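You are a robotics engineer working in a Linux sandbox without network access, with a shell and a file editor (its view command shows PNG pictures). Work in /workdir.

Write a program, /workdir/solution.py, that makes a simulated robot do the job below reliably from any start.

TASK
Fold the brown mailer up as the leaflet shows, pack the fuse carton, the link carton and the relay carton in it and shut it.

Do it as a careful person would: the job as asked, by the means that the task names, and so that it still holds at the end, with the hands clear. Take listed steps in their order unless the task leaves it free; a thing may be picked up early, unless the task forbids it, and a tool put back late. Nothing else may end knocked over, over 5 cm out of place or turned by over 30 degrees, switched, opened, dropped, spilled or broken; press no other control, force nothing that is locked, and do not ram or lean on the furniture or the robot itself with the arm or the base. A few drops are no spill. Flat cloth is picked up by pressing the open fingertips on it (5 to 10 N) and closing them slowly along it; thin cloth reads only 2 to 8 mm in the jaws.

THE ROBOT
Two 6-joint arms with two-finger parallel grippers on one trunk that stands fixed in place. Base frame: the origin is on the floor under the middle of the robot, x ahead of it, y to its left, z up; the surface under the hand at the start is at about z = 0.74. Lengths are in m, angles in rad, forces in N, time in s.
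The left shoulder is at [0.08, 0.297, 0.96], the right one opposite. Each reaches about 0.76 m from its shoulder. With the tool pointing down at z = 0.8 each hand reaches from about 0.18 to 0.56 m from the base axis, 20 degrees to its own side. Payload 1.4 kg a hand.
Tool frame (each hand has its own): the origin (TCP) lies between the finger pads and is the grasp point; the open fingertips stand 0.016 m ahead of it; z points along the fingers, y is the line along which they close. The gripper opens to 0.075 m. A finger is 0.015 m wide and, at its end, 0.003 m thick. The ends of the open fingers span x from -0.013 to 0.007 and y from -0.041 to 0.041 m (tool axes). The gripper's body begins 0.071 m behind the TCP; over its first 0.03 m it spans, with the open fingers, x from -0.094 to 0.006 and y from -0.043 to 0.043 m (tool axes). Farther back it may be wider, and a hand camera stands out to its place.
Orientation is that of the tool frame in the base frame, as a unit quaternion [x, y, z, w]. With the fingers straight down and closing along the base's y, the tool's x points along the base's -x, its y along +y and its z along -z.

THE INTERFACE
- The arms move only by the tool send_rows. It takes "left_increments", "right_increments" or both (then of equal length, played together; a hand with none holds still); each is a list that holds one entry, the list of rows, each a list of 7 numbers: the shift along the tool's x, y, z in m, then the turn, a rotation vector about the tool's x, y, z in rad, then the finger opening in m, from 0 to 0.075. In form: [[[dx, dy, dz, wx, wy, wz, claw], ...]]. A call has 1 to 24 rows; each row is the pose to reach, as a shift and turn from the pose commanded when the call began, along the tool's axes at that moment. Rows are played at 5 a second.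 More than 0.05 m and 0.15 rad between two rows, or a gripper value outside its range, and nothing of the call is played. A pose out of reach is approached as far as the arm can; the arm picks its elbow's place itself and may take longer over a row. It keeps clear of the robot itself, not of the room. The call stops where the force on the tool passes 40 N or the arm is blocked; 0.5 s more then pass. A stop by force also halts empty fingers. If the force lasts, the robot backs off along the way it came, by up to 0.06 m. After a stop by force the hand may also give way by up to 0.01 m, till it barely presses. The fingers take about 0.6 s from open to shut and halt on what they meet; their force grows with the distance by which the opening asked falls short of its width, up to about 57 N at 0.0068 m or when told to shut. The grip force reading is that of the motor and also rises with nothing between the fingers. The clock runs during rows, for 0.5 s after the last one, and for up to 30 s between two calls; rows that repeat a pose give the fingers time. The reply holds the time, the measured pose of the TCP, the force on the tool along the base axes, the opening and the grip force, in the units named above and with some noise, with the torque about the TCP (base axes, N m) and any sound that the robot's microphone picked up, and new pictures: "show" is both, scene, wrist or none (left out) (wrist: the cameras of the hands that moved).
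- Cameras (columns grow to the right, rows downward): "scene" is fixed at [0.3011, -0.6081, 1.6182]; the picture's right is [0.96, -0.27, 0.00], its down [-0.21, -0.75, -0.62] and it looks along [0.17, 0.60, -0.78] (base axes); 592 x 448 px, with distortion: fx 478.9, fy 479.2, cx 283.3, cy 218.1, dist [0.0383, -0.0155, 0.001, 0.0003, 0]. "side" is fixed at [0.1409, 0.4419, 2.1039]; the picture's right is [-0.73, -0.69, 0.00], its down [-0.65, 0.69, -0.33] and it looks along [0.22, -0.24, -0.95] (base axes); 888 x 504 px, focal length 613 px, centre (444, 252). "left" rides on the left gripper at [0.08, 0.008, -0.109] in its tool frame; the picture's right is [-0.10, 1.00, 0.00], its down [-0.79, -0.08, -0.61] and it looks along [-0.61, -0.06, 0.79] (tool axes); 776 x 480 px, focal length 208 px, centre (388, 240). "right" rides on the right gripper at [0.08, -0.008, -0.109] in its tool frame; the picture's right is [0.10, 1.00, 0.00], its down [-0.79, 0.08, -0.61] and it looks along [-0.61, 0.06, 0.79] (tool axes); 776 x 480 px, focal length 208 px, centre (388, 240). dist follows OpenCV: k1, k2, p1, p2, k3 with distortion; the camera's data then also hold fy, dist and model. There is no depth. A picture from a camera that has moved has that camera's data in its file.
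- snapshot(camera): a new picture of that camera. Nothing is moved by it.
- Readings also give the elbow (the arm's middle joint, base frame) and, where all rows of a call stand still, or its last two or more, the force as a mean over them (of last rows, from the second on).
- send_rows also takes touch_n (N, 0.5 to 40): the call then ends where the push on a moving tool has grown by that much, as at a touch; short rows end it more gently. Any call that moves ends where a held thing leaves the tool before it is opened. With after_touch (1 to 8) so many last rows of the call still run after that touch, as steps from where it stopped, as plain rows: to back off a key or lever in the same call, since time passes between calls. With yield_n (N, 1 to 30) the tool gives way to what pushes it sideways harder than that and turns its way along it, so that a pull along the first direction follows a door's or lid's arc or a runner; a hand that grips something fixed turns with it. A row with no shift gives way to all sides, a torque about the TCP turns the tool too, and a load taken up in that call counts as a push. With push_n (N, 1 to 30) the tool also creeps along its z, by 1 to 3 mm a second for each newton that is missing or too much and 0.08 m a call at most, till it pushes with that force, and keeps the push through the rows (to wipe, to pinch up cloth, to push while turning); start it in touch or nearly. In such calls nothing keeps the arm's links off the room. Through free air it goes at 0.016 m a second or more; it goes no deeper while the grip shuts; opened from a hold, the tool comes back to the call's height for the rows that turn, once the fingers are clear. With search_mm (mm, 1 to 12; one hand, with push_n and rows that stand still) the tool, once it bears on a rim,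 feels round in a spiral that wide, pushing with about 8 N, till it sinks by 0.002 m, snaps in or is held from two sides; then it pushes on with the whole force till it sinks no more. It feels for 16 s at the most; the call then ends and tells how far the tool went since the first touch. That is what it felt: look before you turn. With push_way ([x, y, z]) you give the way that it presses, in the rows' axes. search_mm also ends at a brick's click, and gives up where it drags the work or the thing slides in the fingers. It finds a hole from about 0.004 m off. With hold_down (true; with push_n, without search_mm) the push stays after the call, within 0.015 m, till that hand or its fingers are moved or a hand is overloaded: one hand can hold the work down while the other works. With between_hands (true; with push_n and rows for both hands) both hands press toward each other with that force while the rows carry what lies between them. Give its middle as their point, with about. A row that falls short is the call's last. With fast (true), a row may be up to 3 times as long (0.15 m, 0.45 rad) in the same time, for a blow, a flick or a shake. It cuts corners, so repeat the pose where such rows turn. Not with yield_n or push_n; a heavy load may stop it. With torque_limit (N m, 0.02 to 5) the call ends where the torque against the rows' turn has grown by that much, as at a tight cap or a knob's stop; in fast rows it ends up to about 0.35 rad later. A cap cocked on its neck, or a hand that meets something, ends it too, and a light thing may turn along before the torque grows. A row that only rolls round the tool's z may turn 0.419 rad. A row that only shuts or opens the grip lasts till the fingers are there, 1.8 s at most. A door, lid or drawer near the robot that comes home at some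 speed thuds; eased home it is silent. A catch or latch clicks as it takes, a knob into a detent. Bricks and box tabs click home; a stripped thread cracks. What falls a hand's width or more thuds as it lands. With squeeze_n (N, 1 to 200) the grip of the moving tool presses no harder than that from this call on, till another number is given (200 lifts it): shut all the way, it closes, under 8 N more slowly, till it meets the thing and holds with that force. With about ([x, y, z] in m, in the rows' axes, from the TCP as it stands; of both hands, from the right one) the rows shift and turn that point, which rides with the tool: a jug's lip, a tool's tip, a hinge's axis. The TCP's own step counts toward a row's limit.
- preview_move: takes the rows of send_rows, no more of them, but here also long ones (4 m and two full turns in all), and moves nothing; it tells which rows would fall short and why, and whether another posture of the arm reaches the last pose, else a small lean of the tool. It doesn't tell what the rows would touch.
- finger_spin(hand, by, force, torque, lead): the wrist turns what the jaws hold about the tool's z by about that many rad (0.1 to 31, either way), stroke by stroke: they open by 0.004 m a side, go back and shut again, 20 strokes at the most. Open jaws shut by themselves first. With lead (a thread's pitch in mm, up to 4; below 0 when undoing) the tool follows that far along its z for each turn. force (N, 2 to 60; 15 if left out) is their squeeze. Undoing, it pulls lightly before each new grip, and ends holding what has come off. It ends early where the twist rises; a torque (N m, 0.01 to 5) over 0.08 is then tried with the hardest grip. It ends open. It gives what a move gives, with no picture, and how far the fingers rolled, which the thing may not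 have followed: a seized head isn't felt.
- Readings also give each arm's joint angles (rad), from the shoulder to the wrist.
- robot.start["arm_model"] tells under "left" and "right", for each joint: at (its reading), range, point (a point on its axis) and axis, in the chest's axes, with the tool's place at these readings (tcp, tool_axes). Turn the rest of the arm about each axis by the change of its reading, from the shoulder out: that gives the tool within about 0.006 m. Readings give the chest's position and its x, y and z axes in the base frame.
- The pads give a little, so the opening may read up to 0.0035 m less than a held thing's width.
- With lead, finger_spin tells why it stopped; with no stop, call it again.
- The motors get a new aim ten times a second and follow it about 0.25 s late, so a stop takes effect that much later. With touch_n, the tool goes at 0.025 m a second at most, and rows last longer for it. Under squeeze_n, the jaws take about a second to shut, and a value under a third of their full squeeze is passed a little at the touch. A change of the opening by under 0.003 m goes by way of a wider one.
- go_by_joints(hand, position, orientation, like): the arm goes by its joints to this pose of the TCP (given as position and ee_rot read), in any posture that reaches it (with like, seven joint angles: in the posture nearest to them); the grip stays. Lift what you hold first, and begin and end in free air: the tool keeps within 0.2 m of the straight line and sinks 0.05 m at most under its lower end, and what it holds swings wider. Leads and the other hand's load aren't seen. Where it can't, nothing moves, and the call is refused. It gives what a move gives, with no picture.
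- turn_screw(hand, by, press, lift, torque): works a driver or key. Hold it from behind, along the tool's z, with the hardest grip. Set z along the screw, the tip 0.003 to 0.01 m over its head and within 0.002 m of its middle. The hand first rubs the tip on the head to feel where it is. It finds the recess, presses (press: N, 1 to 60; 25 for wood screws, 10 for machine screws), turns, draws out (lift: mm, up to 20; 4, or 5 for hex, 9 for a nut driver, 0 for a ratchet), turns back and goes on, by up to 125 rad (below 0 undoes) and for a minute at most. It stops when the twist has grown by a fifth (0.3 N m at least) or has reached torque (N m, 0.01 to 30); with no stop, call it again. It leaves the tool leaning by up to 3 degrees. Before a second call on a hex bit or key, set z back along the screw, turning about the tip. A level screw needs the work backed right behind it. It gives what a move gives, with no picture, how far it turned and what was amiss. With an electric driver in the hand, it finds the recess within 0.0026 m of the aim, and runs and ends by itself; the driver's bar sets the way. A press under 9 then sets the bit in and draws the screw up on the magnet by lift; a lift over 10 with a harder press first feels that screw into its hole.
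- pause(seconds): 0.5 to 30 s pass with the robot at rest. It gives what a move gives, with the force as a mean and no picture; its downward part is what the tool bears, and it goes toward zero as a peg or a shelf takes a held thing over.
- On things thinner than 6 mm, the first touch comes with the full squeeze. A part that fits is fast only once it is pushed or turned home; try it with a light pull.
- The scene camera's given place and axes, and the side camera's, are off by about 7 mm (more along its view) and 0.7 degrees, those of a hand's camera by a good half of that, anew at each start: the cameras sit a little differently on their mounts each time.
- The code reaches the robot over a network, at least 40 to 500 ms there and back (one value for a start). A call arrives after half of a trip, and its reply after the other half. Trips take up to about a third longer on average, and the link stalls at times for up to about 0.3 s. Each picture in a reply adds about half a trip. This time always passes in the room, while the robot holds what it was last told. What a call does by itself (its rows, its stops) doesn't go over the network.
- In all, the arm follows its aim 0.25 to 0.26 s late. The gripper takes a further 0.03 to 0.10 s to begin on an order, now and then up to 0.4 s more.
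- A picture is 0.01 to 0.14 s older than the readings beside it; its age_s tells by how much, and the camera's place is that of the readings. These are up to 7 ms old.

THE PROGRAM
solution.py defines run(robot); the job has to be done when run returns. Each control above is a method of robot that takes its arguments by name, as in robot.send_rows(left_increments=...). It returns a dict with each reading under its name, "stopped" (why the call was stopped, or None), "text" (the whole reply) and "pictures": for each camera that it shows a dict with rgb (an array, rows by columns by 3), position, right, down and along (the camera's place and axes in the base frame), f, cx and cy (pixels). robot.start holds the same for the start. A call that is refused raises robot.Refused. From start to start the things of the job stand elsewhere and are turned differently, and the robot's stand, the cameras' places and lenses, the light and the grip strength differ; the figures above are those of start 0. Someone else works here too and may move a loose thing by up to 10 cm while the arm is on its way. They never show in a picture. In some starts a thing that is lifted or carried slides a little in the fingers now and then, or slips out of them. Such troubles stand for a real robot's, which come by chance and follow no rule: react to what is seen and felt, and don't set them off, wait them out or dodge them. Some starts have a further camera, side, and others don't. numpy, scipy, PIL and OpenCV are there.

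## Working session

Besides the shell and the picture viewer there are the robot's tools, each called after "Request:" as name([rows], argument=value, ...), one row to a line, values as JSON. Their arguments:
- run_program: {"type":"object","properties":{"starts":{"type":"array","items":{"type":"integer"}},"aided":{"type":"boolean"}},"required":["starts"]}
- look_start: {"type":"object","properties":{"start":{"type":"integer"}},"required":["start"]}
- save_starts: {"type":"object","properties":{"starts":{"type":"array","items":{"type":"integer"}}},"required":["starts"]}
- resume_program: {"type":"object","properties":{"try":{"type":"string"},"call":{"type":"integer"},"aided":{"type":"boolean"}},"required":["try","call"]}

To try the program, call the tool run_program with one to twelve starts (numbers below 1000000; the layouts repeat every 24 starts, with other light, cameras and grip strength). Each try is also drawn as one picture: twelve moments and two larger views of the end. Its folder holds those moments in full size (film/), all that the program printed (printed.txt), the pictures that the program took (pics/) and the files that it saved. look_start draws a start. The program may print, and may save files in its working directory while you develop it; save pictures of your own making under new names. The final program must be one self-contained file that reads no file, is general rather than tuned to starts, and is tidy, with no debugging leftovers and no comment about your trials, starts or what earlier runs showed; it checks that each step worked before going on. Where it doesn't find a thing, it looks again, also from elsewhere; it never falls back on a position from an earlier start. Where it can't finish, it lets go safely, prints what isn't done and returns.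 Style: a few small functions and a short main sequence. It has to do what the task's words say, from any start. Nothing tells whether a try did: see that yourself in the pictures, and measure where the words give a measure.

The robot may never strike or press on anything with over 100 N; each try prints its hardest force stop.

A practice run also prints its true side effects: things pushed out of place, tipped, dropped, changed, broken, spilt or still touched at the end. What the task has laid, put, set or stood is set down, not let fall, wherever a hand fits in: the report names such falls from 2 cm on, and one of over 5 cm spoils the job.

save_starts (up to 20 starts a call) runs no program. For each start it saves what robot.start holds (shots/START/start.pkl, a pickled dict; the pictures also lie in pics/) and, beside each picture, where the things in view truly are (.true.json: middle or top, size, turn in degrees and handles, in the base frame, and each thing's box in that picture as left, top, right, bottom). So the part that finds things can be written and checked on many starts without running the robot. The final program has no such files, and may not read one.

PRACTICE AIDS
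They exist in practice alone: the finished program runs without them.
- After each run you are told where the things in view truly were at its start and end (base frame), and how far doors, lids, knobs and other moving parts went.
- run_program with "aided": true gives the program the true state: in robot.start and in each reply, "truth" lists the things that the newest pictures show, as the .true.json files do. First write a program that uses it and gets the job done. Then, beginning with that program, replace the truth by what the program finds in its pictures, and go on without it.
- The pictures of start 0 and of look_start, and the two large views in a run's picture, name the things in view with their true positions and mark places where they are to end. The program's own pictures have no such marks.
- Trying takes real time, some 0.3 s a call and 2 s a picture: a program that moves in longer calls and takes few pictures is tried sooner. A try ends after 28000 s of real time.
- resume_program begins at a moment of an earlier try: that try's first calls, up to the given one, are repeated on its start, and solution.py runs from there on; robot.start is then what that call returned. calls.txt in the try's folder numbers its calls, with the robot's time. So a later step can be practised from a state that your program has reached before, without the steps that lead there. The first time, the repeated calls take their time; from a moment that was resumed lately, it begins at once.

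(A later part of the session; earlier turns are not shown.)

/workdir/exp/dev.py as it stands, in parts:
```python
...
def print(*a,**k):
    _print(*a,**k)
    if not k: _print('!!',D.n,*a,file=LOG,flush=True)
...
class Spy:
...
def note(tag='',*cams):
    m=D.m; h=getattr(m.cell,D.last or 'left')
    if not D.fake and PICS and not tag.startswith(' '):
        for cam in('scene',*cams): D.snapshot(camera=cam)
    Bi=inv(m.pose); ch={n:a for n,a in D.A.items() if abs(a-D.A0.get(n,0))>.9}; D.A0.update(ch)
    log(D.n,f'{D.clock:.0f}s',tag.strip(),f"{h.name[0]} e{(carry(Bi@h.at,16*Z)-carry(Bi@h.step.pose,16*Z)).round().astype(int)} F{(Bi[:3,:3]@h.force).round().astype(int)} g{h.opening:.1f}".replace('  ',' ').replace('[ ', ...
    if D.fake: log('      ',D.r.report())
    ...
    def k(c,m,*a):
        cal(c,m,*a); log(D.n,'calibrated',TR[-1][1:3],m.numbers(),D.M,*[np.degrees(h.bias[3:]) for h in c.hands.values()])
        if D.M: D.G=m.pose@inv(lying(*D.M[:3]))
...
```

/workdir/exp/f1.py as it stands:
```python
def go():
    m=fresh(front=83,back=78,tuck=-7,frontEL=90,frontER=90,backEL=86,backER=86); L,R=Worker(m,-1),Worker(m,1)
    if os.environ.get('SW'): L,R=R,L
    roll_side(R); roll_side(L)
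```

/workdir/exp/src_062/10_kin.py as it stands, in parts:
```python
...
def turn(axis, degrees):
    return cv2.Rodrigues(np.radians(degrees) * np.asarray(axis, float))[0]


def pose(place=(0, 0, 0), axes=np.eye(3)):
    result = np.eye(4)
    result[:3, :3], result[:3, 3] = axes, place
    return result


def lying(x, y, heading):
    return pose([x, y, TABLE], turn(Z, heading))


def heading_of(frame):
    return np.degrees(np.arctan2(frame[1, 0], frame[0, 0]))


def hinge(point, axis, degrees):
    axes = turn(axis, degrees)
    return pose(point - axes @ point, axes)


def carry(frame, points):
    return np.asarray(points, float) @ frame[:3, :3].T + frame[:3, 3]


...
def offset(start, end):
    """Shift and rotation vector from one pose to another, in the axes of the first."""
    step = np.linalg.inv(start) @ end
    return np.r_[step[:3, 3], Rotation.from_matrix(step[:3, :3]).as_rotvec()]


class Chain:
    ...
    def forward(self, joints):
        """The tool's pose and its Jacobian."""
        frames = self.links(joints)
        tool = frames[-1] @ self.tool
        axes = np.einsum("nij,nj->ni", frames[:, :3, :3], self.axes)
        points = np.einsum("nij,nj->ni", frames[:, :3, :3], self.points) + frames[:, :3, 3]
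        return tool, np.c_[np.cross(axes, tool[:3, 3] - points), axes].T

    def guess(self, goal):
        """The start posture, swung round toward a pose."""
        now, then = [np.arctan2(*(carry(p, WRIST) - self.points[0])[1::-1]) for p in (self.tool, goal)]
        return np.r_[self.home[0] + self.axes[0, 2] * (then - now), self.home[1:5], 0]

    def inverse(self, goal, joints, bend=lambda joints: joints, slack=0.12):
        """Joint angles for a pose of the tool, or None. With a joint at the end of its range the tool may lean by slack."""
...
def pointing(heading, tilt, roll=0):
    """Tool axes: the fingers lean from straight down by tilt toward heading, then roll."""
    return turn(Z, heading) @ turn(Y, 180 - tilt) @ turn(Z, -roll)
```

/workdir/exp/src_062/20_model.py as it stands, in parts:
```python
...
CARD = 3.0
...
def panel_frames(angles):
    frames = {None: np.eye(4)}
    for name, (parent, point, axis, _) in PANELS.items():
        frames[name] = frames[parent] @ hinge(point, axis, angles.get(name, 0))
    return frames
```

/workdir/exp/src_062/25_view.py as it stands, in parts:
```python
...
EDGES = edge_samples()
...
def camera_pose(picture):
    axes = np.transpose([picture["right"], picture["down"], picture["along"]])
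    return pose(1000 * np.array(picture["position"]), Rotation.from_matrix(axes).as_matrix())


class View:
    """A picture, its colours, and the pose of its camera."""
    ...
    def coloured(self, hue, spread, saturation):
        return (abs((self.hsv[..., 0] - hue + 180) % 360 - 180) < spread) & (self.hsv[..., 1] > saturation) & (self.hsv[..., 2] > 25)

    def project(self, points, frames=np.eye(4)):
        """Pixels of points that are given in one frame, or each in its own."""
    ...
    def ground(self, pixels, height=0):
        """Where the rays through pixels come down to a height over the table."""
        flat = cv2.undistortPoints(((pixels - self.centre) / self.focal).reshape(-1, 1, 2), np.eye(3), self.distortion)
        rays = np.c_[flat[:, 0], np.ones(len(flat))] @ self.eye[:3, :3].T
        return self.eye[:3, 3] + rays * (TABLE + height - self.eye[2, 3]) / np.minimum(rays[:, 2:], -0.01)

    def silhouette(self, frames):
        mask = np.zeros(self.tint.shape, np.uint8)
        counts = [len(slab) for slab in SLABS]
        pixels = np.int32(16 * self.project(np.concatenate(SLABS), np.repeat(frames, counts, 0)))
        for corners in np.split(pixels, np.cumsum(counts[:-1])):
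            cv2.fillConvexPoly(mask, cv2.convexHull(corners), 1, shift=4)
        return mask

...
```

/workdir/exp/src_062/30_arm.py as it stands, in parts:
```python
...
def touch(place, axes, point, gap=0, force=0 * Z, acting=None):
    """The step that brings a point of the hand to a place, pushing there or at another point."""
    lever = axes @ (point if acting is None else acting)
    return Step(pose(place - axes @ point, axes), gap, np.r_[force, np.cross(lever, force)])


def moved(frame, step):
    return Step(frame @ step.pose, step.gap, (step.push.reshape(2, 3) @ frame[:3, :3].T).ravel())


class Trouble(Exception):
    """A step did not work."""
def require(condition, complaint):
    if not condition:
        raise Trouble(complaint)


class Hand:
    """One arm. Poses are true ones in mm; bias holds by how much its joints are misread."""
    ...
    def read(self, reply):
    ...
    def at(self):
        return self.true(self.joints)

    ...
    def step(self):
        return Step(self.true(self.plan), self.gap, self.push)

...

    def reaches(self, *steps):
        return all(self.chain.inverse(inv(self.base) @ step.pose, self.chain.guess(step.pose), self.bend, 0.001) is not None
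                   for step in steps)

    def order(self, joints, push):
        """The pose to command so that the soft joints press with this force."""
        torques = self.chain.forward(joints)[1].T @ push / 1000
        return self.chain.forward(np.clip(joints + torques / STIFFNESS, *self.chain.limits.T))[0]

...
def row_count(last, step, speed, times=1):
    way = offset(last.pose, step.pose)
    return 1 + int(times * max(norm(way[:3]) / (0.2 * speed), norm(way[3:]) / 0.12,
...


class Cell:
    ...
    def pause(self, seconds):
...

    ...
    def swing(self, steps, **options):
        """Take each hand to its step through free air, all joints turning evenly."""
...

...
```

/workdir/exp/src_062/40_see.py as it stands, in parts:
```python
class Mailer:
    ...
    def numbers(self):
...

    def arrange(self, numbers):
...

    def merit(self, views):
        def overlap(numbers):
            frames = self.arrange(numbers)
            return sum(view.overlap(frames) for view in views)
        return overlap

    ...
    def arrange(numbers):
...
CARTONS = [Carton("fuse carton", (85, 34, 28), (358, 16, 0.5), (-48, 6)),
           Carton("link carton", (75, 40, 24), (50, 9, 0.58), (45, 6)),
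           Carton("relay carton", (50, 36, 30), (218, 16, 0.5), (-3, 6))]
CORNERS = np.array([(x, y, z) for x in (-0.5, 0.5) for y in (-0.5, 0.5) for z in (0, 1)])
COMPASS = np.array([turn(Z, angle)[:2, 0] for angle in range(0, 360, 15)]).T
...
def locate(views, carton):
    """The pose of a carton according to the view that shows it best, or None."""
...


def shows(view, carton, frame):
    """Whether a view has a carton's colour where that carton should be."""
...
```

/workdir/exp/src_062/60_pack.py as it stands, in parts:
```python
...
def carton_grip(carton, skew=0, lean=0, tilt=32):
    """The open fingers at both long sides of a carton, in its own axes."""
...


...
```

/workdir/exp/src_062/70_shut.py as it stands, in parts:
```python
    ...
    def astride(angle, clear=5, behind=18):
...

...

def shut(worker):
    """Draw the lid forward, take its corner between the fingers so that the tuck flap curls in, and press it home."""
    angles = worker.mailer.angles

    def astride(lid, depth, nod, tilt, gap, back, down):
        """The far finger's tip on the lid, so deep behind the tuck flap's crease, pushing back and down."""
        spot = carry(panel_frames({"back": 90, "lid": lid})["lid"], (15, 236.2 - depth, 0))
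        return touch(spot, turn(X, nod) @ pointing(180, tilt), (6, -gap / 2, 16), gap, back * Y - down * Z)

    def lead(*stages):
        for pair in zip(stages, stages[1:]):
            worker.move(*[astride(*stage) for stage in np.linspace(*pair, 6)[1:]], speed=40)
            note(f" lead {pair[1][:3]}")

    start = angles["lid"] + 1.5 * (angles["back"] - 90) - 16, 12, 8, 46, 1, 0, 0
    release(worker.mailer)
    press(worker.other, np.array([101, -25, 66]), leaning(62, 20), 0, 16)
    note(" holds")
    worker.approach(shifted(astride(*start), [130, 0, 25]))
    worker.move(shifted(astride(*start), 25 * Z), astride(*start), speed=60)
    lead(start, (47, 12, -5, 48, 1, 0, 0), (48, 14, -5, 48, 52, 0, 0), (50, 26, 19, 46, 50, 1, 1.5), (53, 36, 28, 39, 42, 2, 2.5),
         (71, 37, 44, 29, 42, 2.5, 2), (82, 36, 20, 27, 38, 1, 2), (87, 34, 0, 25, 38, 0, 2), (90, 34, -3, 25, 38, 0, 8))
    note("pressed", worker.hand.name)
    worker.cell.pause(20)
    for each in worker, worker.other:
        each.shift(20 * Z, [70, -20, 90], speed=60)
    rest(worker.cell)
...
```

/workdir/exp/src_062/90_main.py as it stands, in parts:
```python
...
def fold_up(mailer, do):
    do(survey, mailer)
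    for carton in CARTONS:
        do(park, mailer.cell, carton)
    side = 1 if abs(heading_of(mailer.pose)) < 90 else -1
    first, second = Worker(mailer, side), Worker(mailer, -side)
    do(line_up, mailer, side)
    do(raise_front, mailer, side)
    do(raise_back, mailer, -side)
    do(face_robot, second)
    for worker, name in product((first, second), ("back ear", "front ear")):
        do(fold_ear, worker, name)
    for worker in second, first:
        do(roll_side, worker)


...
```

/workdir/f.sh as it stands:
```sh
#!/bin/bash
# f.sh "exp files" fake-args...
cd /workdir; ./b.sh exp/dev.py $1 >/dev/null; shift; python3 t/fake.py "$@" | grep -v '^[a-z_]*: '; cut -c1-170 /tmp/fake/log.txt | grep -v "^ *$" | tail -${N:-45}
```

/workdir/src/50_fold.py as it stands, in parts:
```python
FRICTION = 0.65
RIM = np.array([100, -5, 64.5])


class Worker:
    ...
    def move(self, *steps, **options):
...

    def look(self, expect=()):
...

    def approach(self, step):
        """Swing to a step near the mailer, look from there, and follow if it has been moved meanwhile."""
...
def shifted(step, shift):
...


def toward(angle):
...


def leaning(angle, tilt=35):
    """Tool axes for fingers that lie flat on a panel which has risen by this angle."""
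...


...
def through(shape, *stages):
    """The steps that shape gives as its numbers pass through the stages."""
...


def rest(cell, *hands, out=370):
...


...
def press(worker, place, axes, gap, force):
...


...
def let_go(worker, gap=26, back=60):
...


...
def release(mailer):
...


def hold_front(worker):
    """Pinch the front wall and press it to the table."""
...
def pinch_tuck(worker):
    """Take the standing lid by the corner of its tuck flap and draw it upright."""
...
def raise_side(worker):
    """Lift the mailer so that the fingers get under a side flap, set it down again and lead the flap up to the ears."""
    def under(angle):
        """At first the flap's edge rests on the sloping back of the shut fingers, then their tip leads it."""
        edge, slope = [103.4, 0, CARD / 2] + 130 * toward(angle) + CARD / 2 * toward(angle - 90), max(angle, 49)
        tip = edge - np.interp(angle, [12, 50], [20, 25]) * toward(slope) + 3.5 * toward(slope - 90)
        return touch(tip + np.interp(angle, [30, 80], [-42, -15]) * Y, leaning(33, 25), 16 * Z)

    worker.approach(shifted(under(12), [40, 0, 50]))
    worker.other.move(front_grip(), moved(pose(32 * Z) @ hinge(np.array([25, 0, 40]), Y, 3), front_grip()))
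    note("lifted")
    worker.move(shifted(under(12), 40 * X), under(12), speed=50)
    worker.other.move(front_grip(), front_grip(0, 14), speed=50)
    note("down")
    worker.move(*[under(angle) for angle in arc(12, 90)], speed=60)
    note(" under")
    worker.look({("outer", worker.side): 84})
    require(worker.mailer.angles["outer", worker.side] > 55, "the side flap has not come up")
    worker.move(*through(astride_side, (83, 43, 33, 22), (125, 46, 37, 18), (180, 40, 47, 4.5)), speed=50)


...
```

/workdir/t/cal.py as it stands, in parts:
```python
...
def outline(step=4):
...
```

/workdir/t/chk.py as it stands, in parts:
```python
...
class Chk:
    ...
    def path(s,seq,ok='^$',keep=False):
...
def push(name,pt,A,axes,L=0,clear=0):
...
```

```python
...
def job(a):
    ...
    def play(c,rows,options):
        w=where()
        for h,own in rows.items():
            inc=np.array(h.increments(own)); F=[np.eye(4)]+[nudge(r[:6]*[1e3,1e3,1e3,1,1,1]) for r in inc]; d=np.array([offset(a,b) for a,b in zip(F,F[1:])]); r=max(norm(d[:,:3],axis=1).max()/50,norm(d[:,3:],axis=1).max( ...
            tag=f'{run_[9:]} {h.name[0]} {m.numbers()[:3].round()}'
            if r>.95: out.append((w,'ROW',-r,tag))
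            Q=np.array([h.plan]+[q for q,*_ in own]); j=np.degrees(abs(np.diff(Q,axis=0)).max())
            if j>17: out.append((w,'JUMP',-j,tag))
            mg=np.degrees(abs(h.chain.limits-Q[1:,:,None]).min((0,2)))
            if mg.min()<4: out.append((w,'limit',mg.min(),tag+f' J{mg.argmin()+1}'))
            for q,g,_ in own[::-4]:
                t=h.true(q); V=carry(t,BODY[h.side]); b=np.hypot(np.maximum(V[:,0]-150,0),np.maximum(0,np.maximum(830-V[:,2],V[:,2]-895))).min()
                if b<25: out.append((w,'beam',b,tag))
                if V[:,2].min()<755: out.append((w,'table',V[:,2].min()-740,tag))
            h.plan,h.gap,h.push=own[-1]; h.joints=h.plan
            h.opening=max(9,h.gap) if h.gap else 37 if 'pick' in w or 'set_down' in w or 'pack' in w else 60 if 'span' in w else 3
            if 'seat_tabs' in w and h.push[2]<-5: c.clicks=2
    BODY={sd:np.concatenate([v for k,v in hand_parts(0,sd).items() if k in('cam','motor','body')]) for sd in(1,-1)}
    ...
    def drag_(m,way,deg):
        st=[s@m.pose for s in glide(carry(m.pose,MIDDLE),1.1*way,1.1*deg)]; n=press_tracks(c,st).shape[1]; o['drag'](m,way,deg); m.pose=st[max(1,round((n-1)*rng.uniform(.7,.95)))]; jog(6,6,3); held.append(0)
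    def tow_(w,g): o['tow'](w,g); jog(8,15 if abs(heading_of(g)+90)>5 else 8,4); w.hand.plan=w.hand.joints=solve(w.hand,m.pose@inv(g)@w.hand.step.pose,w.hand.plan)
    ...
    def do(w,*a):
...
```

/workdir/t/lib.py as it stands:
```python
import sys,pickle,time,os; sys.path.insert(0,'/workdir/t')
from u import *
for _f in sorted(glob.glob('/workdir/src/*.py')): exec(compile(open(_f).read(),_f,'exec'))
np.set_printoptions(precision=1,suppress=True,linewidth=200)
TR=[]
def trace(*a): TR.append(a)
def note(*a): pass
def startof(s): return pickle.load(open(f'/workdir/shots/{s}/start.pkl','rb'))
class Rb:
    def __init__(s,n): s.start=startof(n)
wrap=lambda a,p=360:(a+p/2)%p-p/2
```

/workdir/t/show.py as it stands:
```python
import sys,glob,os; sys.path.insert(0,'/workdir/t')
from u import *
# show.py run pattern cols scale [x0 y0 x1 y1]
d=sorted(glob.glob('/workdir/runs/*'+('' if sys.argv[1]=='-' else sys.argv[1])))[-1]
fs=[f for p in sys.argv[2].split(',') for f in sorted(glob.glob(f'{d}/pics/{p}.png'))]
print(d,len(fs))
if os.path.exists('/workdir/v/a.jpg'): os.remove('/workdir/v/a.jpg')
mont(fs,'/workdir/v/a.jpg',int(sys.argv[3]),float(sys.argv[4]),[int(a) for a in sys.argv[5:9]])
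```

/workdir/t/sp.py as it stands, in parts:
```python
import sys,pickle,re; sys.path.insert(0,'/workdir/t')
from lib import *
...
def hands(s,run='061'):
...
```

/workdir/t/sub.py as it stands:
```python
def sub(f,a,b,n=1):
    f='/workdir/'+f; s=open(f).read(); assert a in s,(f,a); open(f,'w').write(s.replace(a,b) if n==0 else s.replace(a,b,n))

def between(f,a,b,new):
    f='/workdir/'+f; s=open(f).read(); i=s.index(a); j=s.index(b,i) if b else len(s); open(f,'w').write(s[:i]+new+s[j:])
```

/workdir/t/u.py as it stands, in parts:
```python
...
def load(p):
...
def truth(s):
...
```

```bash
cd /workdir && python3 - <<'E'
import sys; sys.path.insert(0,'/workdir/t')
from sub import *
f='src/50_fold.py'
sub(f,"RIM = np.array([100, -5, 64.5])\n","")
between(f,'    worker.move(*through(astride_side, (83',None,'''    worker.move(*through(astride_side, (90, 83, 43, 33, 22), (90, 135, 46, 35, 22)), speed=50)
    note(" 135")
    worker.move(*through(astride_side, (90, 135, 46, 35, 22), (76, 152, 45, 35, 12), (62, 165, 45, 35, 6)), speed=50)
    note("prebent")


def astride_side(outer, inner, reach, lean, clear=4.5, force=0):
    """One finger so far down the inner wall, the other behind the outer wall, as these point at their angles."""
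    top, outward = [103.4, -5, CARD / 2] + 63 * toward(outer) + 3.4 * toward(outer + 90), toward(outer - 90)
    tip = top + reach * toward(inner) + 4.5 * toward(inner - 90)
    gap = np.clip(((top - tip) @ outward + clear) / (toward(lean - 90) @ outward), 1, 75)
    return touch(tip, leaning(lean, 25), (0, gap / 2, 16), gap, -force * Z, (0, gap / 2, 4))


def seat_tabs(worker):
    """Bring the inner wall round till its tabs spring into their slots, then press them home by the wall top."""
    flat, pressed, steep = (90, 213, 17, 33, 6, 0), (90, 213, 17, 33, 6, 18), (90, 250, 50, 79, 4.5, 0)
    worker.move(*through(astride_side, (90, 190, 38, 52, 4.5, 0), (90, 232, 47, 66, 4.5, 0), steep), speed=50)
    for _ in range(3):
        note(" steep")
        worker.move(*through(astride_side, steep, (90, 267, 45, 89, 4.5, 0), (90, 270, 49, 90, 4.2, 0)), speed=10, settle=2)
        note(" home")
        worker.move(astride_side(90, 270, 54, 90, 4.2), speed=10, settle=1)
        note(" slid")
        worker.move(astride_side(90, 266, 55, 89, 5), settle=2)
        note(" eased")
        worker.move(*through(astride_side, (90, 266, 55, 89, 5, 0), steep, (90, 222, 35, 53, 6, 0), flat, pressed), speed=50, settle=2)
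        note("pressed")
        if worker.cell.clicks:
            break
        worker.move(*through(astride_side, pressed, (90, 236, 15, 58, 4.5, 8), steep), speed=20)
    worker.move(astride_side(*flat), *[shifted(astride_side(90, 195, 20, 35, 10), shift) for shift in (3 * Z, [60, -20, 50])], speed=60)


def roll_side(worker):
    """Roll a side flap over the ears. For the first one the other hand draws the back wall upright, so that its ear lies low."""
    mailer, holder = worker.mailer, worker.other
    outer, rim, inner = [(name, worker.side) for name in ("outer", "rim", "inner")]
    hold_front(holder)
    if mailer.angles[inner]:
        worker.approach(shifted(astride_side(55, 160, 42, 35, 14), [40, 0, 60]))
        worker.move(shifted(astride_side(55, 160, 42, 35, 14), [30, 0, 20]), astride_side(62, 165, 45, 35, 6), speed=50)
    else:
        raise_side(worker)
    mailer.angles.update({outer: 62, rim: 90, inner: 12})
    if mailer.angles["inner", holder.side]:
        worker.cell.pause(15)
    else:
        release(mailer)
        pinch_tuck(holder)
    worker.move(*through(astride_side, (62, 165, 45, 35, 6), (78, 172, 42, 44, 5), (90, 190, 38, 52, 4.5)), speed=50)
    note(" astride 190")
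    mailer.angles.update({outer: 52, rim: 55, inner: 60})
    seat_tabs(worker)
    if not mailer.holder:
        let_go(holder, 40, 50)
    rest(worker.cell, *[hand for hand in worker.cell.hands.values() if hand is not mailer.holder])
    require(worker.cell.clicks, "the tabs have not clicked home")
    mailer.angles.update({outer: 90, rim: 90, inner: 90, "back": 86, "front": 87, "tuck": 2,
                          ("front ear", worker.side): 90, ("back ear", worker.side): 90})
    mailer.loose, worker.cell.clicks = ["lid"], 0
    mailer.look()
''')
E
KS=.7 MU=.4 N=60 ./f.sh exp/f1.py 22 425 0 -90 | cut -c1-125 | sed -n '10,30p;39,44p'
```

```text
15 26s 135 r e[0 0 1] F[1 0 1] g75.0  backER=94 outerR=90 rimR=44 innerR=3
       Rf/innerR:3N Lf/front:61N Rf/outerR:7
16 28s prebent r e[-2 0 3] F[0 -1 2] g57.2  backER=86 outerR=80 rimR=78
       Rf/innerR:2N Lf/front:59N Rf/outerR:6
17 30s left l e[0 0 0] F[1 0 0] g26.0  front=83
       Rf/innerR:2N Lf/front:2 Rf/outerR:6
23 43s upright l e[-1 -5 -1] F[-1 0 6] g3.1 (425, 0, -90, 0) back=89 lid=4 tuck=0 backER=88 outerR=81 rimR=76
       Rf/innerR:2N Lf/tuck:64N Rf/outerR:6
24 45s astride 190 r e[2 2 1] F[4 -1 3] g54.4  backER=90 outerR=90 rimR=92 innerR=6
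       Rf/innerR:3N Rf/outerR:3N Lf/tuck:64N Rf/front_earR:3 RF/wingR:8 Rf/back_earR:8
25 48s steep r e[1 2 1] F[1 0 1] g26.5  outerR=89 rimR=89 innerR=72
       Rf/innerR:4N Rf/outerR:6N Lf/tuck:60N Rf/front_earR:3 Rf/back_earR:6 RF/innerR:7 RF/outerR:8 RF/wingR:8 RF/lid:8 Rf/ri
26 51s home r e[0 1 2] F[0 -1 4] g9.8  outerR=90 rimR=90 innerR=90
       Rf/innerR:8N RF/innerR:1N Rf/outerR:10N Lf/tuck:60N RF/outerR:0 Rf/rimR:1 RF/rimR:1 Rf/front_earR:3 Rf/back_earR:3 RF/
27 52s slid r e[0 2 3] F[0 -1 6] g9.8  
       Rf/innerR:9N RF/innerR:1N RF/outerR:0 Rf/outerR:11N Lf/tuck:61N Rf/rimR:1 RF/rimR:1 Rf/front_earR:3 Rf/back_earR:3 RF/
28 53s eased r e[0 0 0] F[0 0 0] g13.3  back=90
       Lf/tuck:60N Rf/outerR:2N RF/outerR:1 Rf/innerR:1N RF/innerR:2 RF/rimR:2 Rf/rimR:2 Rf/front_earR:3 Rf/back_earR:4 Rf/fl
29 58s pressed r e[1 1 -2] F[-2 0 17] g42.9  
       Rf/outerR:7N Lf/tuck:61N Rf/rimR:17N Rf/innerR:0 RF/outerR:2 Rf/front_earR:3 RF/innerR:4 RF/rimR:4 Rf/floor:4 Rf/back_
31 62s left l e[0 0 0] F[0 0 0] g40.0 (426, 0, -89, 0) back=84 lid=-0 tuck=-7
       Lf/innerL:2N Rf/front:60N Lf/table:5
46 88s 135 l e[0 0 1] F[-1 0 1] g75.0 (426, -1, -89, 0) outerL=90 rimL=44 innerL=2
       Lf/innerL:3N Rf/front:61N Lf/outerL:7
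47 91s prebent l e[2 1 4] F[0 0 3] g57.2  backEL=90 rimL=58
       Lf/innerL:3N Rf/front:60N Lf/outerL:7
49 94s astride 190 l e[-1 2 1] F[-3 -1 3] g54.4  rimL=92 innerL=6
```

```bash
cd /workdir && python3 - <<'E'
import sys; sys.path.insert(0,'/workdir/t')
from sub import *
f='src/50_fold.py'
sub(f,"(90, 83, 43, 33, 22), (90, 135, 46, 35, 22))","(90, 83, 43, 33, 22), (90, 128, 47, 40, 22))")
sub(f,"(90, 135, 46, 35, 22), (76, 152, 45, 35, 12), (62, 165, 45, 35, 6))","(90, 128, 47, 40, 22), (90, 136, 55, 46, 10), (80, 153, 53, 44, 8), (70, 166, 50, 42, 6))")
sub(f,"(62, 165, 45, 35, 6), (78, 172, 42, 44, 5),","(70, 166, 50, 42, 6), (82, 174, 44, 46, 5),")
sub(f,"astride_side(62, 165, 45, 35, 6)","astride_side(70, 166, 50, 42, 6)")
sub(f,"{outer: 62, rim: 90, inner: 12}","{outer: 74, rim: 80, inner: 10}")
E
for mu in .4 .55; do KS=.7 MU=$mu N=60 ./f.sh exp/f1.py 22 425 0 -90 | cut -c1-125 | grep -E " 135 |prebent|upright|astride|steep"; done; sed -n 40,50p t/fake.py | cut -c1-260
```

```text
15 26s 135 r e[0 0 1] F[1 -1 1] g73.7  backER=92 outerR=90 rimR=38
16 29s prebent r e[-2 0 2] F[0 0 2] g63.7  backER=86 outerR=75 rimR=85 innerR=4
23 44s upright l e[0 -5 -1] F[-1 0 6] g3.1 (425, 0, -90, 0) back=89 lid=4 tuck=-0 backER=88 outerR=76 rimR=84
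24 46s astride 190 r e[2 2 1] F[4 -1 3] g54.4  backER=90 outerR=90 rimR=92 innerR=6
25 49s steep r e[1 2 1] F[1 0 1] g26.5  outerR=89 rimR=89 innerR=72
46 89s 135 l e[0 0 1] F[-1 -1 1] g73.7 (427, -3, -90, 0) outerL=90 rimL=38
47 93s prebent l e[2 0 2] F[0 0 2] g63.7  backEL=86 outerL=75 rimL=85 innerL=4
49 96s astride 190 l e[-1 1 1] F[-3 -1 3] g54.4 (427, -4, -90, 0) backEL=90 outerL=90 rimL=92 innerL=6
50 98s steep l e[0 2 1] F[-1 0 1] g26.4  outerL=89 rimL=89 innerL=72
15 26s 135 r e[0 0 1] F[1 -1 1] g73.7  backER=92 outerR=90 rimR=38
16 29s prebent r e[-2 0 2] F[0 0 2] g63.7  backER=86 outerR=75 rimR=85 innerR=4
23 44s upright l e[-1 -5 0] F[-1 -1 6] g3.1 (425, 0, -90, 0) back=89 lid=4 tuck=-0 backER=87
24 46s astride 190 r e[2 2 1] F[4 -1 4] g54.4  backER=90 outerR=90 rimR=92 innerR=6
25 49s steep r e[1 3 1] F[2 0 1] g26.5  outerR=89 rimR=90 innerR=72
46 89s 135 l e[0 0 1] F[-1 -1 1] g73.7  outerL=90 rimL=38
47 93s prebent l e[2 0 2] F[0 0 2] g63.7  backEL=86 outerL=74 rimL=86 innerL=4
49 96s astride 190 l e[-1 2 1] F[-3 -1 3] g54.4 (427, -2, -89, 0) backEL=90 outerL=90 rimL=92 innerL=6
50 98s steep l e[0 2 1] F[-1 0 1] g26.4 (428, -2, -89, 0) outerL=89 rimL=90 innerL=72
        d.qpos[[6,7,14,15]]=.0375; d.ctrl[[6,13]]=.0375; s.frames=[]; s.con={}; s.sim(.1); s.start={**s.start,**s.reply(),'pictures':s.start['pictures']}
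    def sim(s,t,to=None):
        m,d=s.m,s.d; c0=d.ctrl.copy(); n=int(t/.005); f=np.zeros(6)
        for i in range(n):
            if to is not None: d.ctrl[:]=c0+(to-c0)*(i+1)/n
            mujoco.mj_step(m,d,5); q=d.qpos[s.adr]; m.qpos_spring[s.adr]=np.clip(m.qpos_spring[s.adr],np.minimum(.72*(q-EL),.58*q),np.maximum(q*1.8,q*.72)+EL)
            m.jnt_stiffness[s.jid]=np.minimum(m.jnt_stiffness[s.jid],s.k0*np.interp(np.degrees(q),[11,16],[1,.16*float(os.environ.get('KS',1))]))
            for sd in s.lat:
                for nme in('outer','rim','inner'): j=s.names.index((nme,sd)); m.qpos_spring[s.adr[j]]=np.pi/2; m.jnt_stiffness[s.jid[j]]=3
            if i%10==9:
                for sd in(1,-1):
```

```bash
cd /workdir && cat > t/rc.py <<'E'
exec(open('/workdir/t/sp.py').read().split("if __name__")[0])
h=hands(6)['left']; k=CARTONS[1]
def far(yaw,opts):
    best=0,None
    for o in opts:
        g=carton_grip(k,*o)
        for e in(0,180):
            r=max(best[0],440)
            while h.reaches(*[shifted(moved(lying(80+r+5,297,yaw+e),g),z*Z) for z in(0,70)]): r+=5; best=r,o
    return best
for name,opts in dict(old=list(product((0,25,-25),(0,25,-25),(0,20,40))),new=list(product((0,35,-35),(0,10,-10),(30,45))),nolean=list(product((0,35,-35),(0,),(30,45)))).items():
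    print(name,[far(y,opts) for y in(0,30,60,75,90,105)])
for y in(300,380,460,540): print(y,[x for x in range(300,720,30) if h.reaches(*[shifted(moved(lying(x,y,0),carton_grip(k)),z*Z) for z in(0,70)])][::-1][:1],[x for x in range(300,720,10) if h.reaches(*[shifted(moved(lying(x,y,0),carton_grip(k,tilt=0)),z*Z) for z in(0,85)])][-1:])
r=[np.hypot(1000*t['centre'][0]-80,abs(1000*t['centre'][1])-297) for s in range(24) for n,t in truth(s).items() if n.endswith('carton')]
print(np.sort(r).round()[-14:])
E
python3 t/rc.py; python3 t/show.py 062_start6 '115_left,110_scene' 2 0.7
```

```text
old [(655, (25, -25, 40)), (660, (0, -25, 40)), (660, (-25, -25, 40)), (655, (-25, -25, 40)), (640, (25, 25, 40)), (655, (25, 25, 40))]
new [(645, (0, 0, 45)), (650, (-35, 10, 45)), (645, (-35, -10, 45)), (635, (-35, -10, 45)), (610, (35, 10, 45)), (635, (35, 10, 45))]
nolean [(645, (0, 0, 45)), (645, (-35, 0, 45)), (630, (-35, 0, 45)), (605, (-35, 0, 45)), (575, (35, 0, 45)), (610, (35, 0, 45))]
300 [660] [510]
380 [660] [510]
460 [630] [490]
540 [600] [460]
[483. 494. 498. 499. 499. 510. 514. 519. 533. 535. 548. 556. 583. 604.]
/workdir/runs/062_start6 2
```

View /workdir/v/a.jpg

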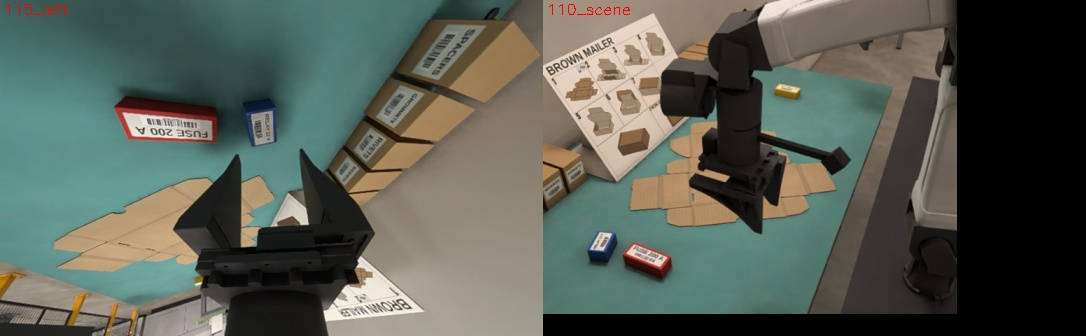

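```bash
cd /workdir && cat > /tmp/a.py <<'E'
exec(open('/workdir/t/sp.py').read().split("if __name__")[0])
h=hands(6)['left']; R={e['n']:e for e in pickle.load(open('/workdir/runs/062_start6/rec.pkl','rb'))}; carton=CARTONS[2]
for n in(97,119,136,153):
    h.read(R[n-1]['r']); view=View(R[n]['pics']['left'],h.at@h.mount)
    sides, label = view.coloured(*carton.colour), (view.cover == 0) & (view.hsv[..., 2] > 125)
    mask = cv2.morphologyEx(np.uint8(sides | label), cv2.MORPH_CLOSE, np.ones((5, 5)))
    patches = cv2.connectedComponents(cv2.morphologyEx(mask, cv2.MORPH_OPEN, np.ones((3, 3))))[1]
    for patch in np.flatnonzero(np.bincount(patches[sides & (patches > 0)]) > 20):
        pixels = np.argwhere(patches == patch)[:, ::-1]
        extent, middle = (pixels @ COMPASS).max(0) + 0.5, view.ground(pixels.mean(0), carton.size[2] / 2)[0]
        fit = min((least_squares(lambda numbers: (view.project(CORNERS * carton.size, lying(*numbers)) @ COMPASS).max(0) - extent,[*middle[:2], heading], max_nfev=15) for heading in (5, 65, 125)), key=lambda fit: fit.cost)
        if len(pixels)>300: print(n,len(pixels),fit.x,np.sqrt(np.mean(fit.fun ** 2)),0.8 + 0.04 * np.ptp(pixels, axis=0).mean(),np.ptp(pixels, axis=0))
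    if n==119:
        im=R[n]['pics']['left']['rgb']; o=im.copy(); o[patches>0]=(255,0,255); o[sides]=(255,255,0)
        cv2.imwrite('/workdir/v/a.jpg',cv2.resize(np.hstack([im[120:230,320:430],o[120:230,320:430]])[...,::-1],None,fx=3,fy=3))
        print(view.hsv[175,340:400:4].round().T)
E
python3 /tmp/a.py
```

```text
97 2413 [631.5 392.4 107.1] 1.4387261298171317 3.08 [47 67]
119 3511 [664.  323.  105.4] 4.964032405153103 3.42 [55 76]
[[212. 206. 199. 191. 182. 176. 174. 172. 173. 173. 172. 172. 173. 172. 172.]
 [  0.   0.   0.   0.   0.   0.   0.   0.   0.   0.   0.   0.   0.   0.   0.]
 [139. 124. 129. 130. 130. 127. 128. 127. 128. 128. 127. 129. 127. 128. 128.]]
136 3765 [647.5 329.9 108. ] 8.675223587315633 3.54 [57 80]
153 3498 [676.2 317.7 104.9] 2.055316103573735 3.4000000000000004 [55 75]
```

View /workdir/v/a.jpg

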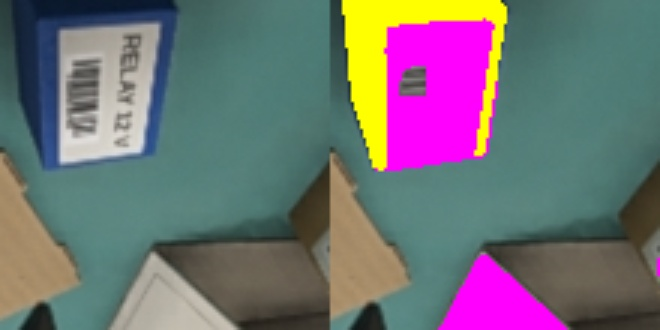

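```bash
cd /workdir && cat > /tmp/a.py <<'E'
exec(open('/workdir/t/sp.py').read().split("if __name__")[0])
h=hands(6)['left']; R={e['n']:e for e in pickle.load(open('/workdir/runs/062_start6/rec.pkl','rb'))}; carton=CARTONS[2]; ims=[]
for n in(97,119,136,153):
    h.read(R[n-1]['r']); view=View(R[n]['pics']['left'],h.at@h.mount); k=R[n]['K']['relay carton']
    print(n,np.degrees(h.joints),view.eye[:3,3],camera_pose(R[n]['pics']['left'])[:3,3])
    im=R[n]['pics']['left']['rgb'].copy(); p=view.project(CORNERS*carton.size,lying(k[0]+1,k[1],k[3]))
    for q in p: cv2.circle(im,tuple(np.int32(q)),1,(255,255,0),-1)
    im[view.coloured(*carton.colour)&(np.indices(im.shape[:2]).sum(0)%4==0)]=(255,0,255)
    c=np.int32(p.mean(0)); ims.append(im[max(0,c[1]-60):,c[0]-60:c[0]+60][:120])
cv2.imwrite('/workdir/v/a.jpg',cv2.resize(np.hstack(ims)[...,::-1],None,fx=2,fy=2))
E
python3 /tmp/a.py
```

```text
97 [ -5.6  65.9  36.4  64.1  85.5 -78. ] [569.  479.4 928.6] [573.8 469.  933.3]
119 [ -2.5  73.2  24.5  58.7  71.7 -64.4] [599.3 423.7 890.5] [601.5 415.3 893.6]
136 [ -2.7  73.4  23.9  59.4  71.  -65.3] [600.2 425.7 890.5] [602.7 417.4 893.4]
153 [ -2.5  71.8  27.4  57.1  71.8 -64.2] [597.9 423.5 890.1] [600.3 415.2 893.1]
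```

View /workdir/v/a.jpg

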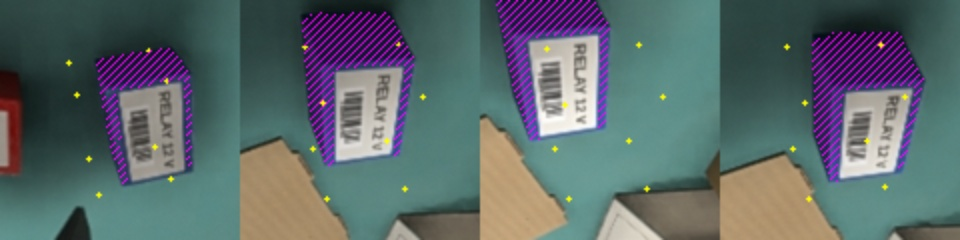

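```bash
cd /workdir && cat > /tmp/a.py <<'E'
exec(open('/workdir/t/sp.py').read().split("if __name__")[0])
h=hands(6)['left']; R={e['n']:e for e in pickle.load(open('/workdir/runs/062_start6/rec.pkl','rb'))}; carton=CARTONS[2]; ims=[]
m0=Hand('left',pickle.load(open('/workdir/runs/061_start6/states.pkl','rb'))['start']).mount
F=lying(485.8,103.9,-146.3)@np.array([f for n,f in panel_frames({}).items() if n])
for n in(119,136,153):
    h.read(R[n-1]['r']); view=View(R[n]['pics']['left'],h.at@h.mount)
    print(n,offset(h.chain.forward(h.joints)[0]@m0,camera_pose(R[n]['pics']['left']))*[1,1,1,57,57,57],[np.degrees(R[k]['r']['left_joint angles']) for k in(n-2,n-1)],R[n-1]['r']['left_ft_force'])
    im=R[n]['pics']['left']['rgb'].copy(); cv2.drawContours(im,cv2.findContours(view.silhouette(F),0,1)[0],-1,(255,255,0),1); ims.append(im[40:400,60:500])
cv2.imwrite('/workdir/v/a.jpg',cv2.resize(np.hstack(ims)[...,::-1],None,fx=.8,fy=.8))
E
python3 /tmp/a.py
```

```text
119 [-0.3  0.5 -0.3  0.2 -0.1 -0. ] [array([ -2.5,  73.5,   0. ,  25.3,  59.5,  71.8, -64.3]), array([ -2.5,  72.8,   0. ,  25.2,  58.3,  71.7, -64.4])] [5.7, 0.2, -0.9]
136 [ 0.   0.3 -0.2  0.  -0.2 -0.1] [array([ -2.8,  74. ,   0. ,  24.1,  60.3,  70.9, -65.4]), array([ -2.8,  73.4,   0. ,  24. ,  59.4,  70.9, -65.4])] [6.5, 0.6, -0.2]
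153 [-0.   0.3 -0.2  0.1 -0.1 -0. ] [array([ -2.5,  71.5,   0. ,  28.2,  57.3,  71.8, -64.2]), array([ -2.5,  71.5,   0. ,  28.2,  56.7,  71.8, -64.2])] [7.5, 0.4, -0.6]
```

View /workdir/v/a.jpg

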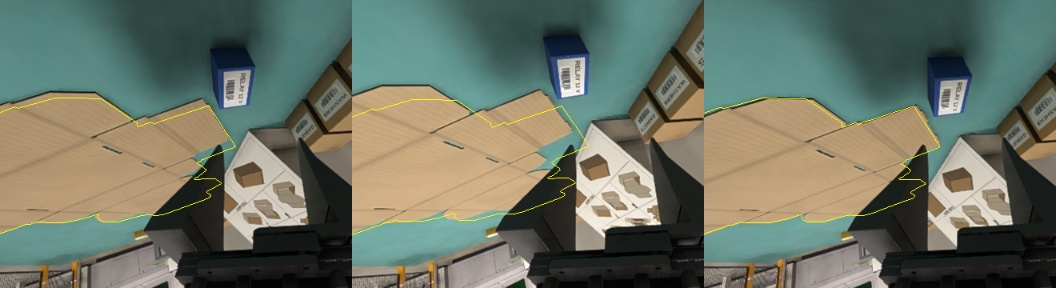

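```bash
cd /workdir && python3 - <<'E'
import sys; sys.path.insert(0,'/workdir/t')
from sub import *
f='src/30_arm.py'
between(f,'    def reaches','    def order','''    def reaches(self, *steps):
        """Whether the steps can be reached with the elbow still well bent."""
        postures = (self.chain.inverse(inv(self.base) @ step.pose, self.chain.guess(step.pose), self.bend, 0.001) for step in steps)
        return all(joints is not None and joints[2] > 0.6 for joints in postures)

''')
open('/workdir/src/60_pack.py','w').write('''

SHELF = [(530, 385), (470, 462), (440, 395), (420, 535)]


def seek(cell, *cartons):
    """Look for cartons, from other places too, and give their poses."""
    views = []
    for out in (370, 520, 240):
        rest(cell, out=out)
        views += cell.views()
        frames = [locate(views, carton) for carton in cartons]
        if all(frame is not None for frame in frames):
            return frames
    raise Trouble("a carton is not found")


def carton_grip(carton, tilt=32, lean=0, skew=0, quarters=0):
    """The open fingers at two sides of a carton, in its own axes."""
    axes = turn(Z, skew + 90 * quarters) @ turn(X, lean) @ pointing(0, tilt)
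    return touch((carton.size[2] - 15) * Z, axes, 16 * Z, min(75, carton.size[1 - quarters] + 24 + abs(skew) / 2))


def all_grips(carton):
    """Grips for a carton that lies anyhow, the plainest first."""
    turns = product((10, 0, 20, 32, 43), (0, 8, -8), (0, 12, -12, 24, -24, 35, -35), range(1 + (carton.size[0] < 60)))
    return [carton_grip(carton, *each) for each in sorted(turns, key=lambda each: np.abs(each) @ [0, 2, 1, 20])]


def first_in_reach(hand, frames, grips):
    """The first pose of a carton, taken from either end, and the first grip with which the hand reaches it."""
    for frame, grip in product(frames, grips):
        for end in sorted([frame, frame @ hinge(Z, Z, 180)], key=lambda end: -(end @ grip.pose)[:, 0] @ hand.step.pose[:, 0]):
            if hand.reaches(*[shifted(moved(end, grip), height * Z) for height in (0, 70)]):
                return end, grip
    return None, None


def nearer_hand(cell, frame):
    return cell.left if frame[1, 3] > 0 else cell.right


def pick(cell, carton, frame, grips, height):
    """Lift a carton with the first of the grips that is in reach. Gives the hand and how it holds the carton."""
    hand = nearer_hand(cell, frame)
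    for looks in range(4):
        frame, grip = first_in_reach(hand, [frame], grips)
        require(grip, f"the {carton.name} is out of reach")
        above = shifted(moved(frame, grip), 70 * Z)
        if looks and row_count(hand.step, above, 50) < 3:
            break
        cell.swing({hand: above})
        frame = locate(cell.views(hand.name, "scene"), carton)
        require(frame is not None, f"the {carton.name} is no longer there")
    cell.move({hand: [above, shifted(above, -48 * Z)]}, speed=60)
    cell.move({hand: [shifted(above, -70 * Z)]}, speed=25)
    hand.berth = hand.step._replace(gap=0)
    cell.move({hand: [hand.berth]}, settle=4, squeeze_n=25)
    cell.move({hand: [shifted(hand.berth, height * Z)]}, speed=60)
    note(f"picked {carton.name}", hand.name)
    require(hand.opening > 20, f"the {carton.name} is not in the fingers")
    skew = (heading_of(grip.pose @ hinge(Z, Z, 90)) + 45) % 90 - 45
    return hand, moved(hinge(Z, Z, -skew), grip._replace(gap=0))


def set_down(cell, hand, step, height, clear):
    cell.move({hand: [shifted(step, height * Z), shifted(step, 8 * Z)]})
    cell.move({hand: [step._replace(push=np.r_[-2 * Z, 0, 0, 0])]}, speed=20)
    note(" down")
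    step, hand.berth = step._replace(gap=min(75, hand.opening + clear)), None
    cell.move({hand: [step, step, step, shifted(step, max(70, height) * Z)]}, speed=60)


def park(mailer, carton):
    """Set a carton aside, clear of the blank and of the hands' ways, and turned as it is to be packed."""
    cell = mailer.cell
    frame, *others = seek(cell, carton, *[other for other in CARTONS if other != carton])
    hand, grip = pick(cell, carton, frame, all_grips(carton), 40)
    taken = np.concatenate([mailer.outline(), *[carry(other, np.outer([-1, 0, 1], 40 * X)) for other in others]])
    spots = sorted([lying(x, -hand.side * y, 0) for x, y in SHELF], key=lambda spot: -min(60, *norm(taken - spot[:3, 3], axis=1)))
    spot, grip = first_in_reach(hand, spots, [grip])
    require(grip, "no free place is in reach")
    set_down(cell, hand, moved(spot, grip), 40, 20)


def pack(mailer, carton):
    cell, place, grips = mailer.cell, pose([*carton.place, CARD], turn(Z, 90)), [carton_grip(carton)]
    release(mailer)
    frame, = seek(cell, carton)
    inside = all(abs(inv(mailer.pose) @ frame)[:2, 3] < [95, 57])
    if not inside and (abs(frame[1, 0]) > 0.5 or not first_in_reach(nearer_hand(cell, frame), [frame], grips)[1]):
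        park(mailer, carton)
        frame, = seek(cell, carton)
    hand, grip = pick(cell, carton, frame, grips, 79 if inside else 40)
    beside = moved(mailer.pose @ pose([230 * hand.side, 0, 82], turn(Z, 90)), grip)
    cell.move({hand: [beside if inside else shifted(beside, -42 * Z)]})
    mailer.look("scene", hand.name)
    cell.move({hand: [beside]})
    set_down(cell, hand, moved(mailer.pose @ place, grip), 79, 7)
    note("packed", hand.name)
    require(shows(*cell.views(hand.name), carton, mailer.pose @ place), f"the {carton.name} is not seen in the mailer")
    cell.move({hand: [shifted(beside, 18 * Z)._replace(gap=60)]})
''')
sub('src/40_see.py','''    def merit(self, views):''','''    def outline(self):
        panel, points, _ = EDGES
        return np.array([carry(frame, point) for frame, point in zip(self.arrange(self.numbers())[panel], points)])

    def merit(self, views):''')
sub('src/90_main.py','do(park, mailer.cell, carton)','do(park, mailer, carton)')
f='src/70_shut.py'
sub(f,'''def shut(worker):''','''def hold_side(worker):
    """Take the outer edge of a side wall's top between the fingertips and press it down, clear of the lid's way."""
    def at_edge(out, up, force=0):
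        return touch(np.array([99 + out, -25, 66 + up]), leaning(42, 20), (6, 4.5, 16), 9, -force * (Z + X / 8))

    worker.approach(at_edge(60, 50))
    worker.move(at_edge(25, 8), speed=60)
    worker.move(at_edge(6, 3.5), at_edge(-3, 3), at_edge(-3, 0), at_edge(-3, 0, 16), speed=20, settle=2)
    note("holds", worker.hand.name)
    require(norm((worker.hand.at - worker.hand.step.pose)[:3, 3]) < 12, "the fingers have slid off the side wall")


def shut(worker):''')
sub(f,'''    press(worker.other, np.array([101, -25, 66]), leaning(62, 20), 0, 16)
    note(" holds")
''','''    hold_side(worker.other)
''')
sub(f,"[astride(*stage) for stage in np.linspace(*pair, 6)[1:]]","through(astride, *pair)")
sub('t/ghost.py',"if 'seat_tabs' in w and h.push[2]<-5","if 'seat_tabs' in w and h.push[2]<-9")
sub('t/ghost.py',"rng.uniform(.7,.95)","rng.uniform(.5,.95)")
E
KS=.7 MU=.4 N=45 ./f.sh exp/f3.py 22 425 0 -90 | cut -c1-130 | sed -n '2,5p;10,22p'; NZ=1.2 timeout 560 python3 t/ghost.py 3 | cut -c1-150
```

```text
6 10s holds r e[1 1 0] F[3 0 17] g9.8 (425, 1, -90, 0) front=89 back=84 lid=-9 tuck=59 frontER=90 backER=90 outerR=90 rimR=91 inne
       Rf/rimR:18N Rf/outerR:4N Rf/innerR:1 Rf/front_earR:3
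10 21s lead (47, 12, -5) l e[0 1 1] F[0 1 0] g1.0 (421, 4, -88, 0) back=91 lid=45
       Rf/rimR:17N Lf/lid:6N Lf/tuck:1N Rf/outerR:5N Lbody/tuck:1N Rf/innerR:1 LF/tuck:3 Rf/front_earR:3 LF/lid:5
13 26s lead (53, 36, 28) l e[0 -5 -4] F[0 -3 2] g42.2  lid=65 tuck=109
       Rf/rimR:16N Lf/tuck:3N Lf/lid:2N Rf/outerR:1N Rf/innerR:1 Rf/front_earR:3
14 27s lead (71, 37, 44) l e[0 -3 -3] F[0 -2 2] g42.1 (421, 4, -88, 0) lid=81 tuck=111
       Rf/rimR:16N Lf/tuck:3N Lf/lid:3N Lf/front:3N Rf/outerR:1N Rf/innerR:1 Rf/front_earR:3 Rf/wingR:6
15 28s lead (82, 36, 20) l e[0 -2 -1] F[0 -2 1] g38.1  front=87 lid=90 tuck=87
       Rf/rimR:16N Lf/tuck:4N Lf/lid:3N Rf/outerR:1N Lf/front:1N Rf/innerR:1 Rf/front_earR:3 Rf/wingR:3 Rf/lid:6
16 30s lead (87, 34, 0) l e[-1 -1 -1] F[0 -1 1] g38.0 (420, 4, -88, 0) front=85 back=88 tuck=89
       Rf/rimR:15N Lf/lid:1N Rf/outerR:2N Lf/tuck:0N Rf/innerR:1 Rf/wingR:3 Rf/front_earR:3 Lf/front:4 Rf/lid:4
17 31s lead (90, 34, -3) l e[-2 -3 -2] F[0 -1 7] g37.9  front=88 back=91 lid=91
       Rf/rimR:15N Lf/lid:8N Rf/outerR:2N Lf/front:1 Rf/innerR:1 Lf/tuck:1 Rf/front_earR:3 Rf/wingR:3 Rf/lid:4
17 31s pressed l e[-2 -3 -2] F[0 -1 7] g37.9  
22 42s shut l e[0 0 0] F[0 0 0] g60.0 (420, 5, -87, 0) rimR=90
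       Rf/rimR:16N Lf/lid:9N Rf/outerR:3N Rf/innerR:1 Lf/front:2 Rf/front_earR:3 Lf/tuck:6 Rf/lid:7 Rf/wingR:7
42 jobs
JUMP raise_front:249 2 -18.8 10 l [ 398.   32. -171.]
JUMP raise_front:250 2 -18.8 10 l [ 398.   32. -171.]
beam park:78>pick:55 1 19.0 11 r [ 479.   99. -147.]
beam park:78>pick:56 3 16.2 11 r [ 479.   99. -147.]
beam park:78>pick:58 3 16.2 11 r [ 479.   99. -147.]
beam park:78>pick:59 1 22.4 11 r [ 479.   99. -147.]
drags line_up 42 -4.0 
limit fold_wing:15 2 0.0 1 l [425.   9. -94.] J4
limit line_up:163>drag:143 1 3.8 0 r [371. -24. -32.] J4
limit line_up:163>drag:146 2 2.6 0 r [361. -16. -54.] J4
limit park:78>pick:52 2 0.6 0 r [ 455. -161.  -51.] J6
limit park:78>pick:55 2 0.6 0 r [ 455. -161.  -51.] J6
limit park:78>pick:56 2 0.6 0 r [ 455. -161.  -51.] J6
limit park:78>pick:58 2 0.6 0 r [ 455. -161.  -51.] J6
limit park:78>pick:59 2 0.6 0 r [ 455. -161.  -51.] J6
limit raise_back:275 2 0.0 6 l [409.  57.   5.] J4
limit raise_back:276 2 0.0 6 l [409.  57.   5.] J4
limit raise_front:247>take_edge:210>span:190 9 0.0 10 l [ 397.   33. -171.] J4
limit raise_front:249 3 0.0 10 l [ 398.   32. -171.] J4
limit raise_front:250 3 0.0 10 l [ 398.   32. -171.] J4
limit roll_side:428>let_go:232 2 0.0 1 l [430.  -2. -97.] J4
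limit roll_side:429>rest:79 1 0.8 1 l [430.  -2. -97.] J4
table roll_side:416>raise_side:366 42 13.5 1 l [427.   5. -95.]
```

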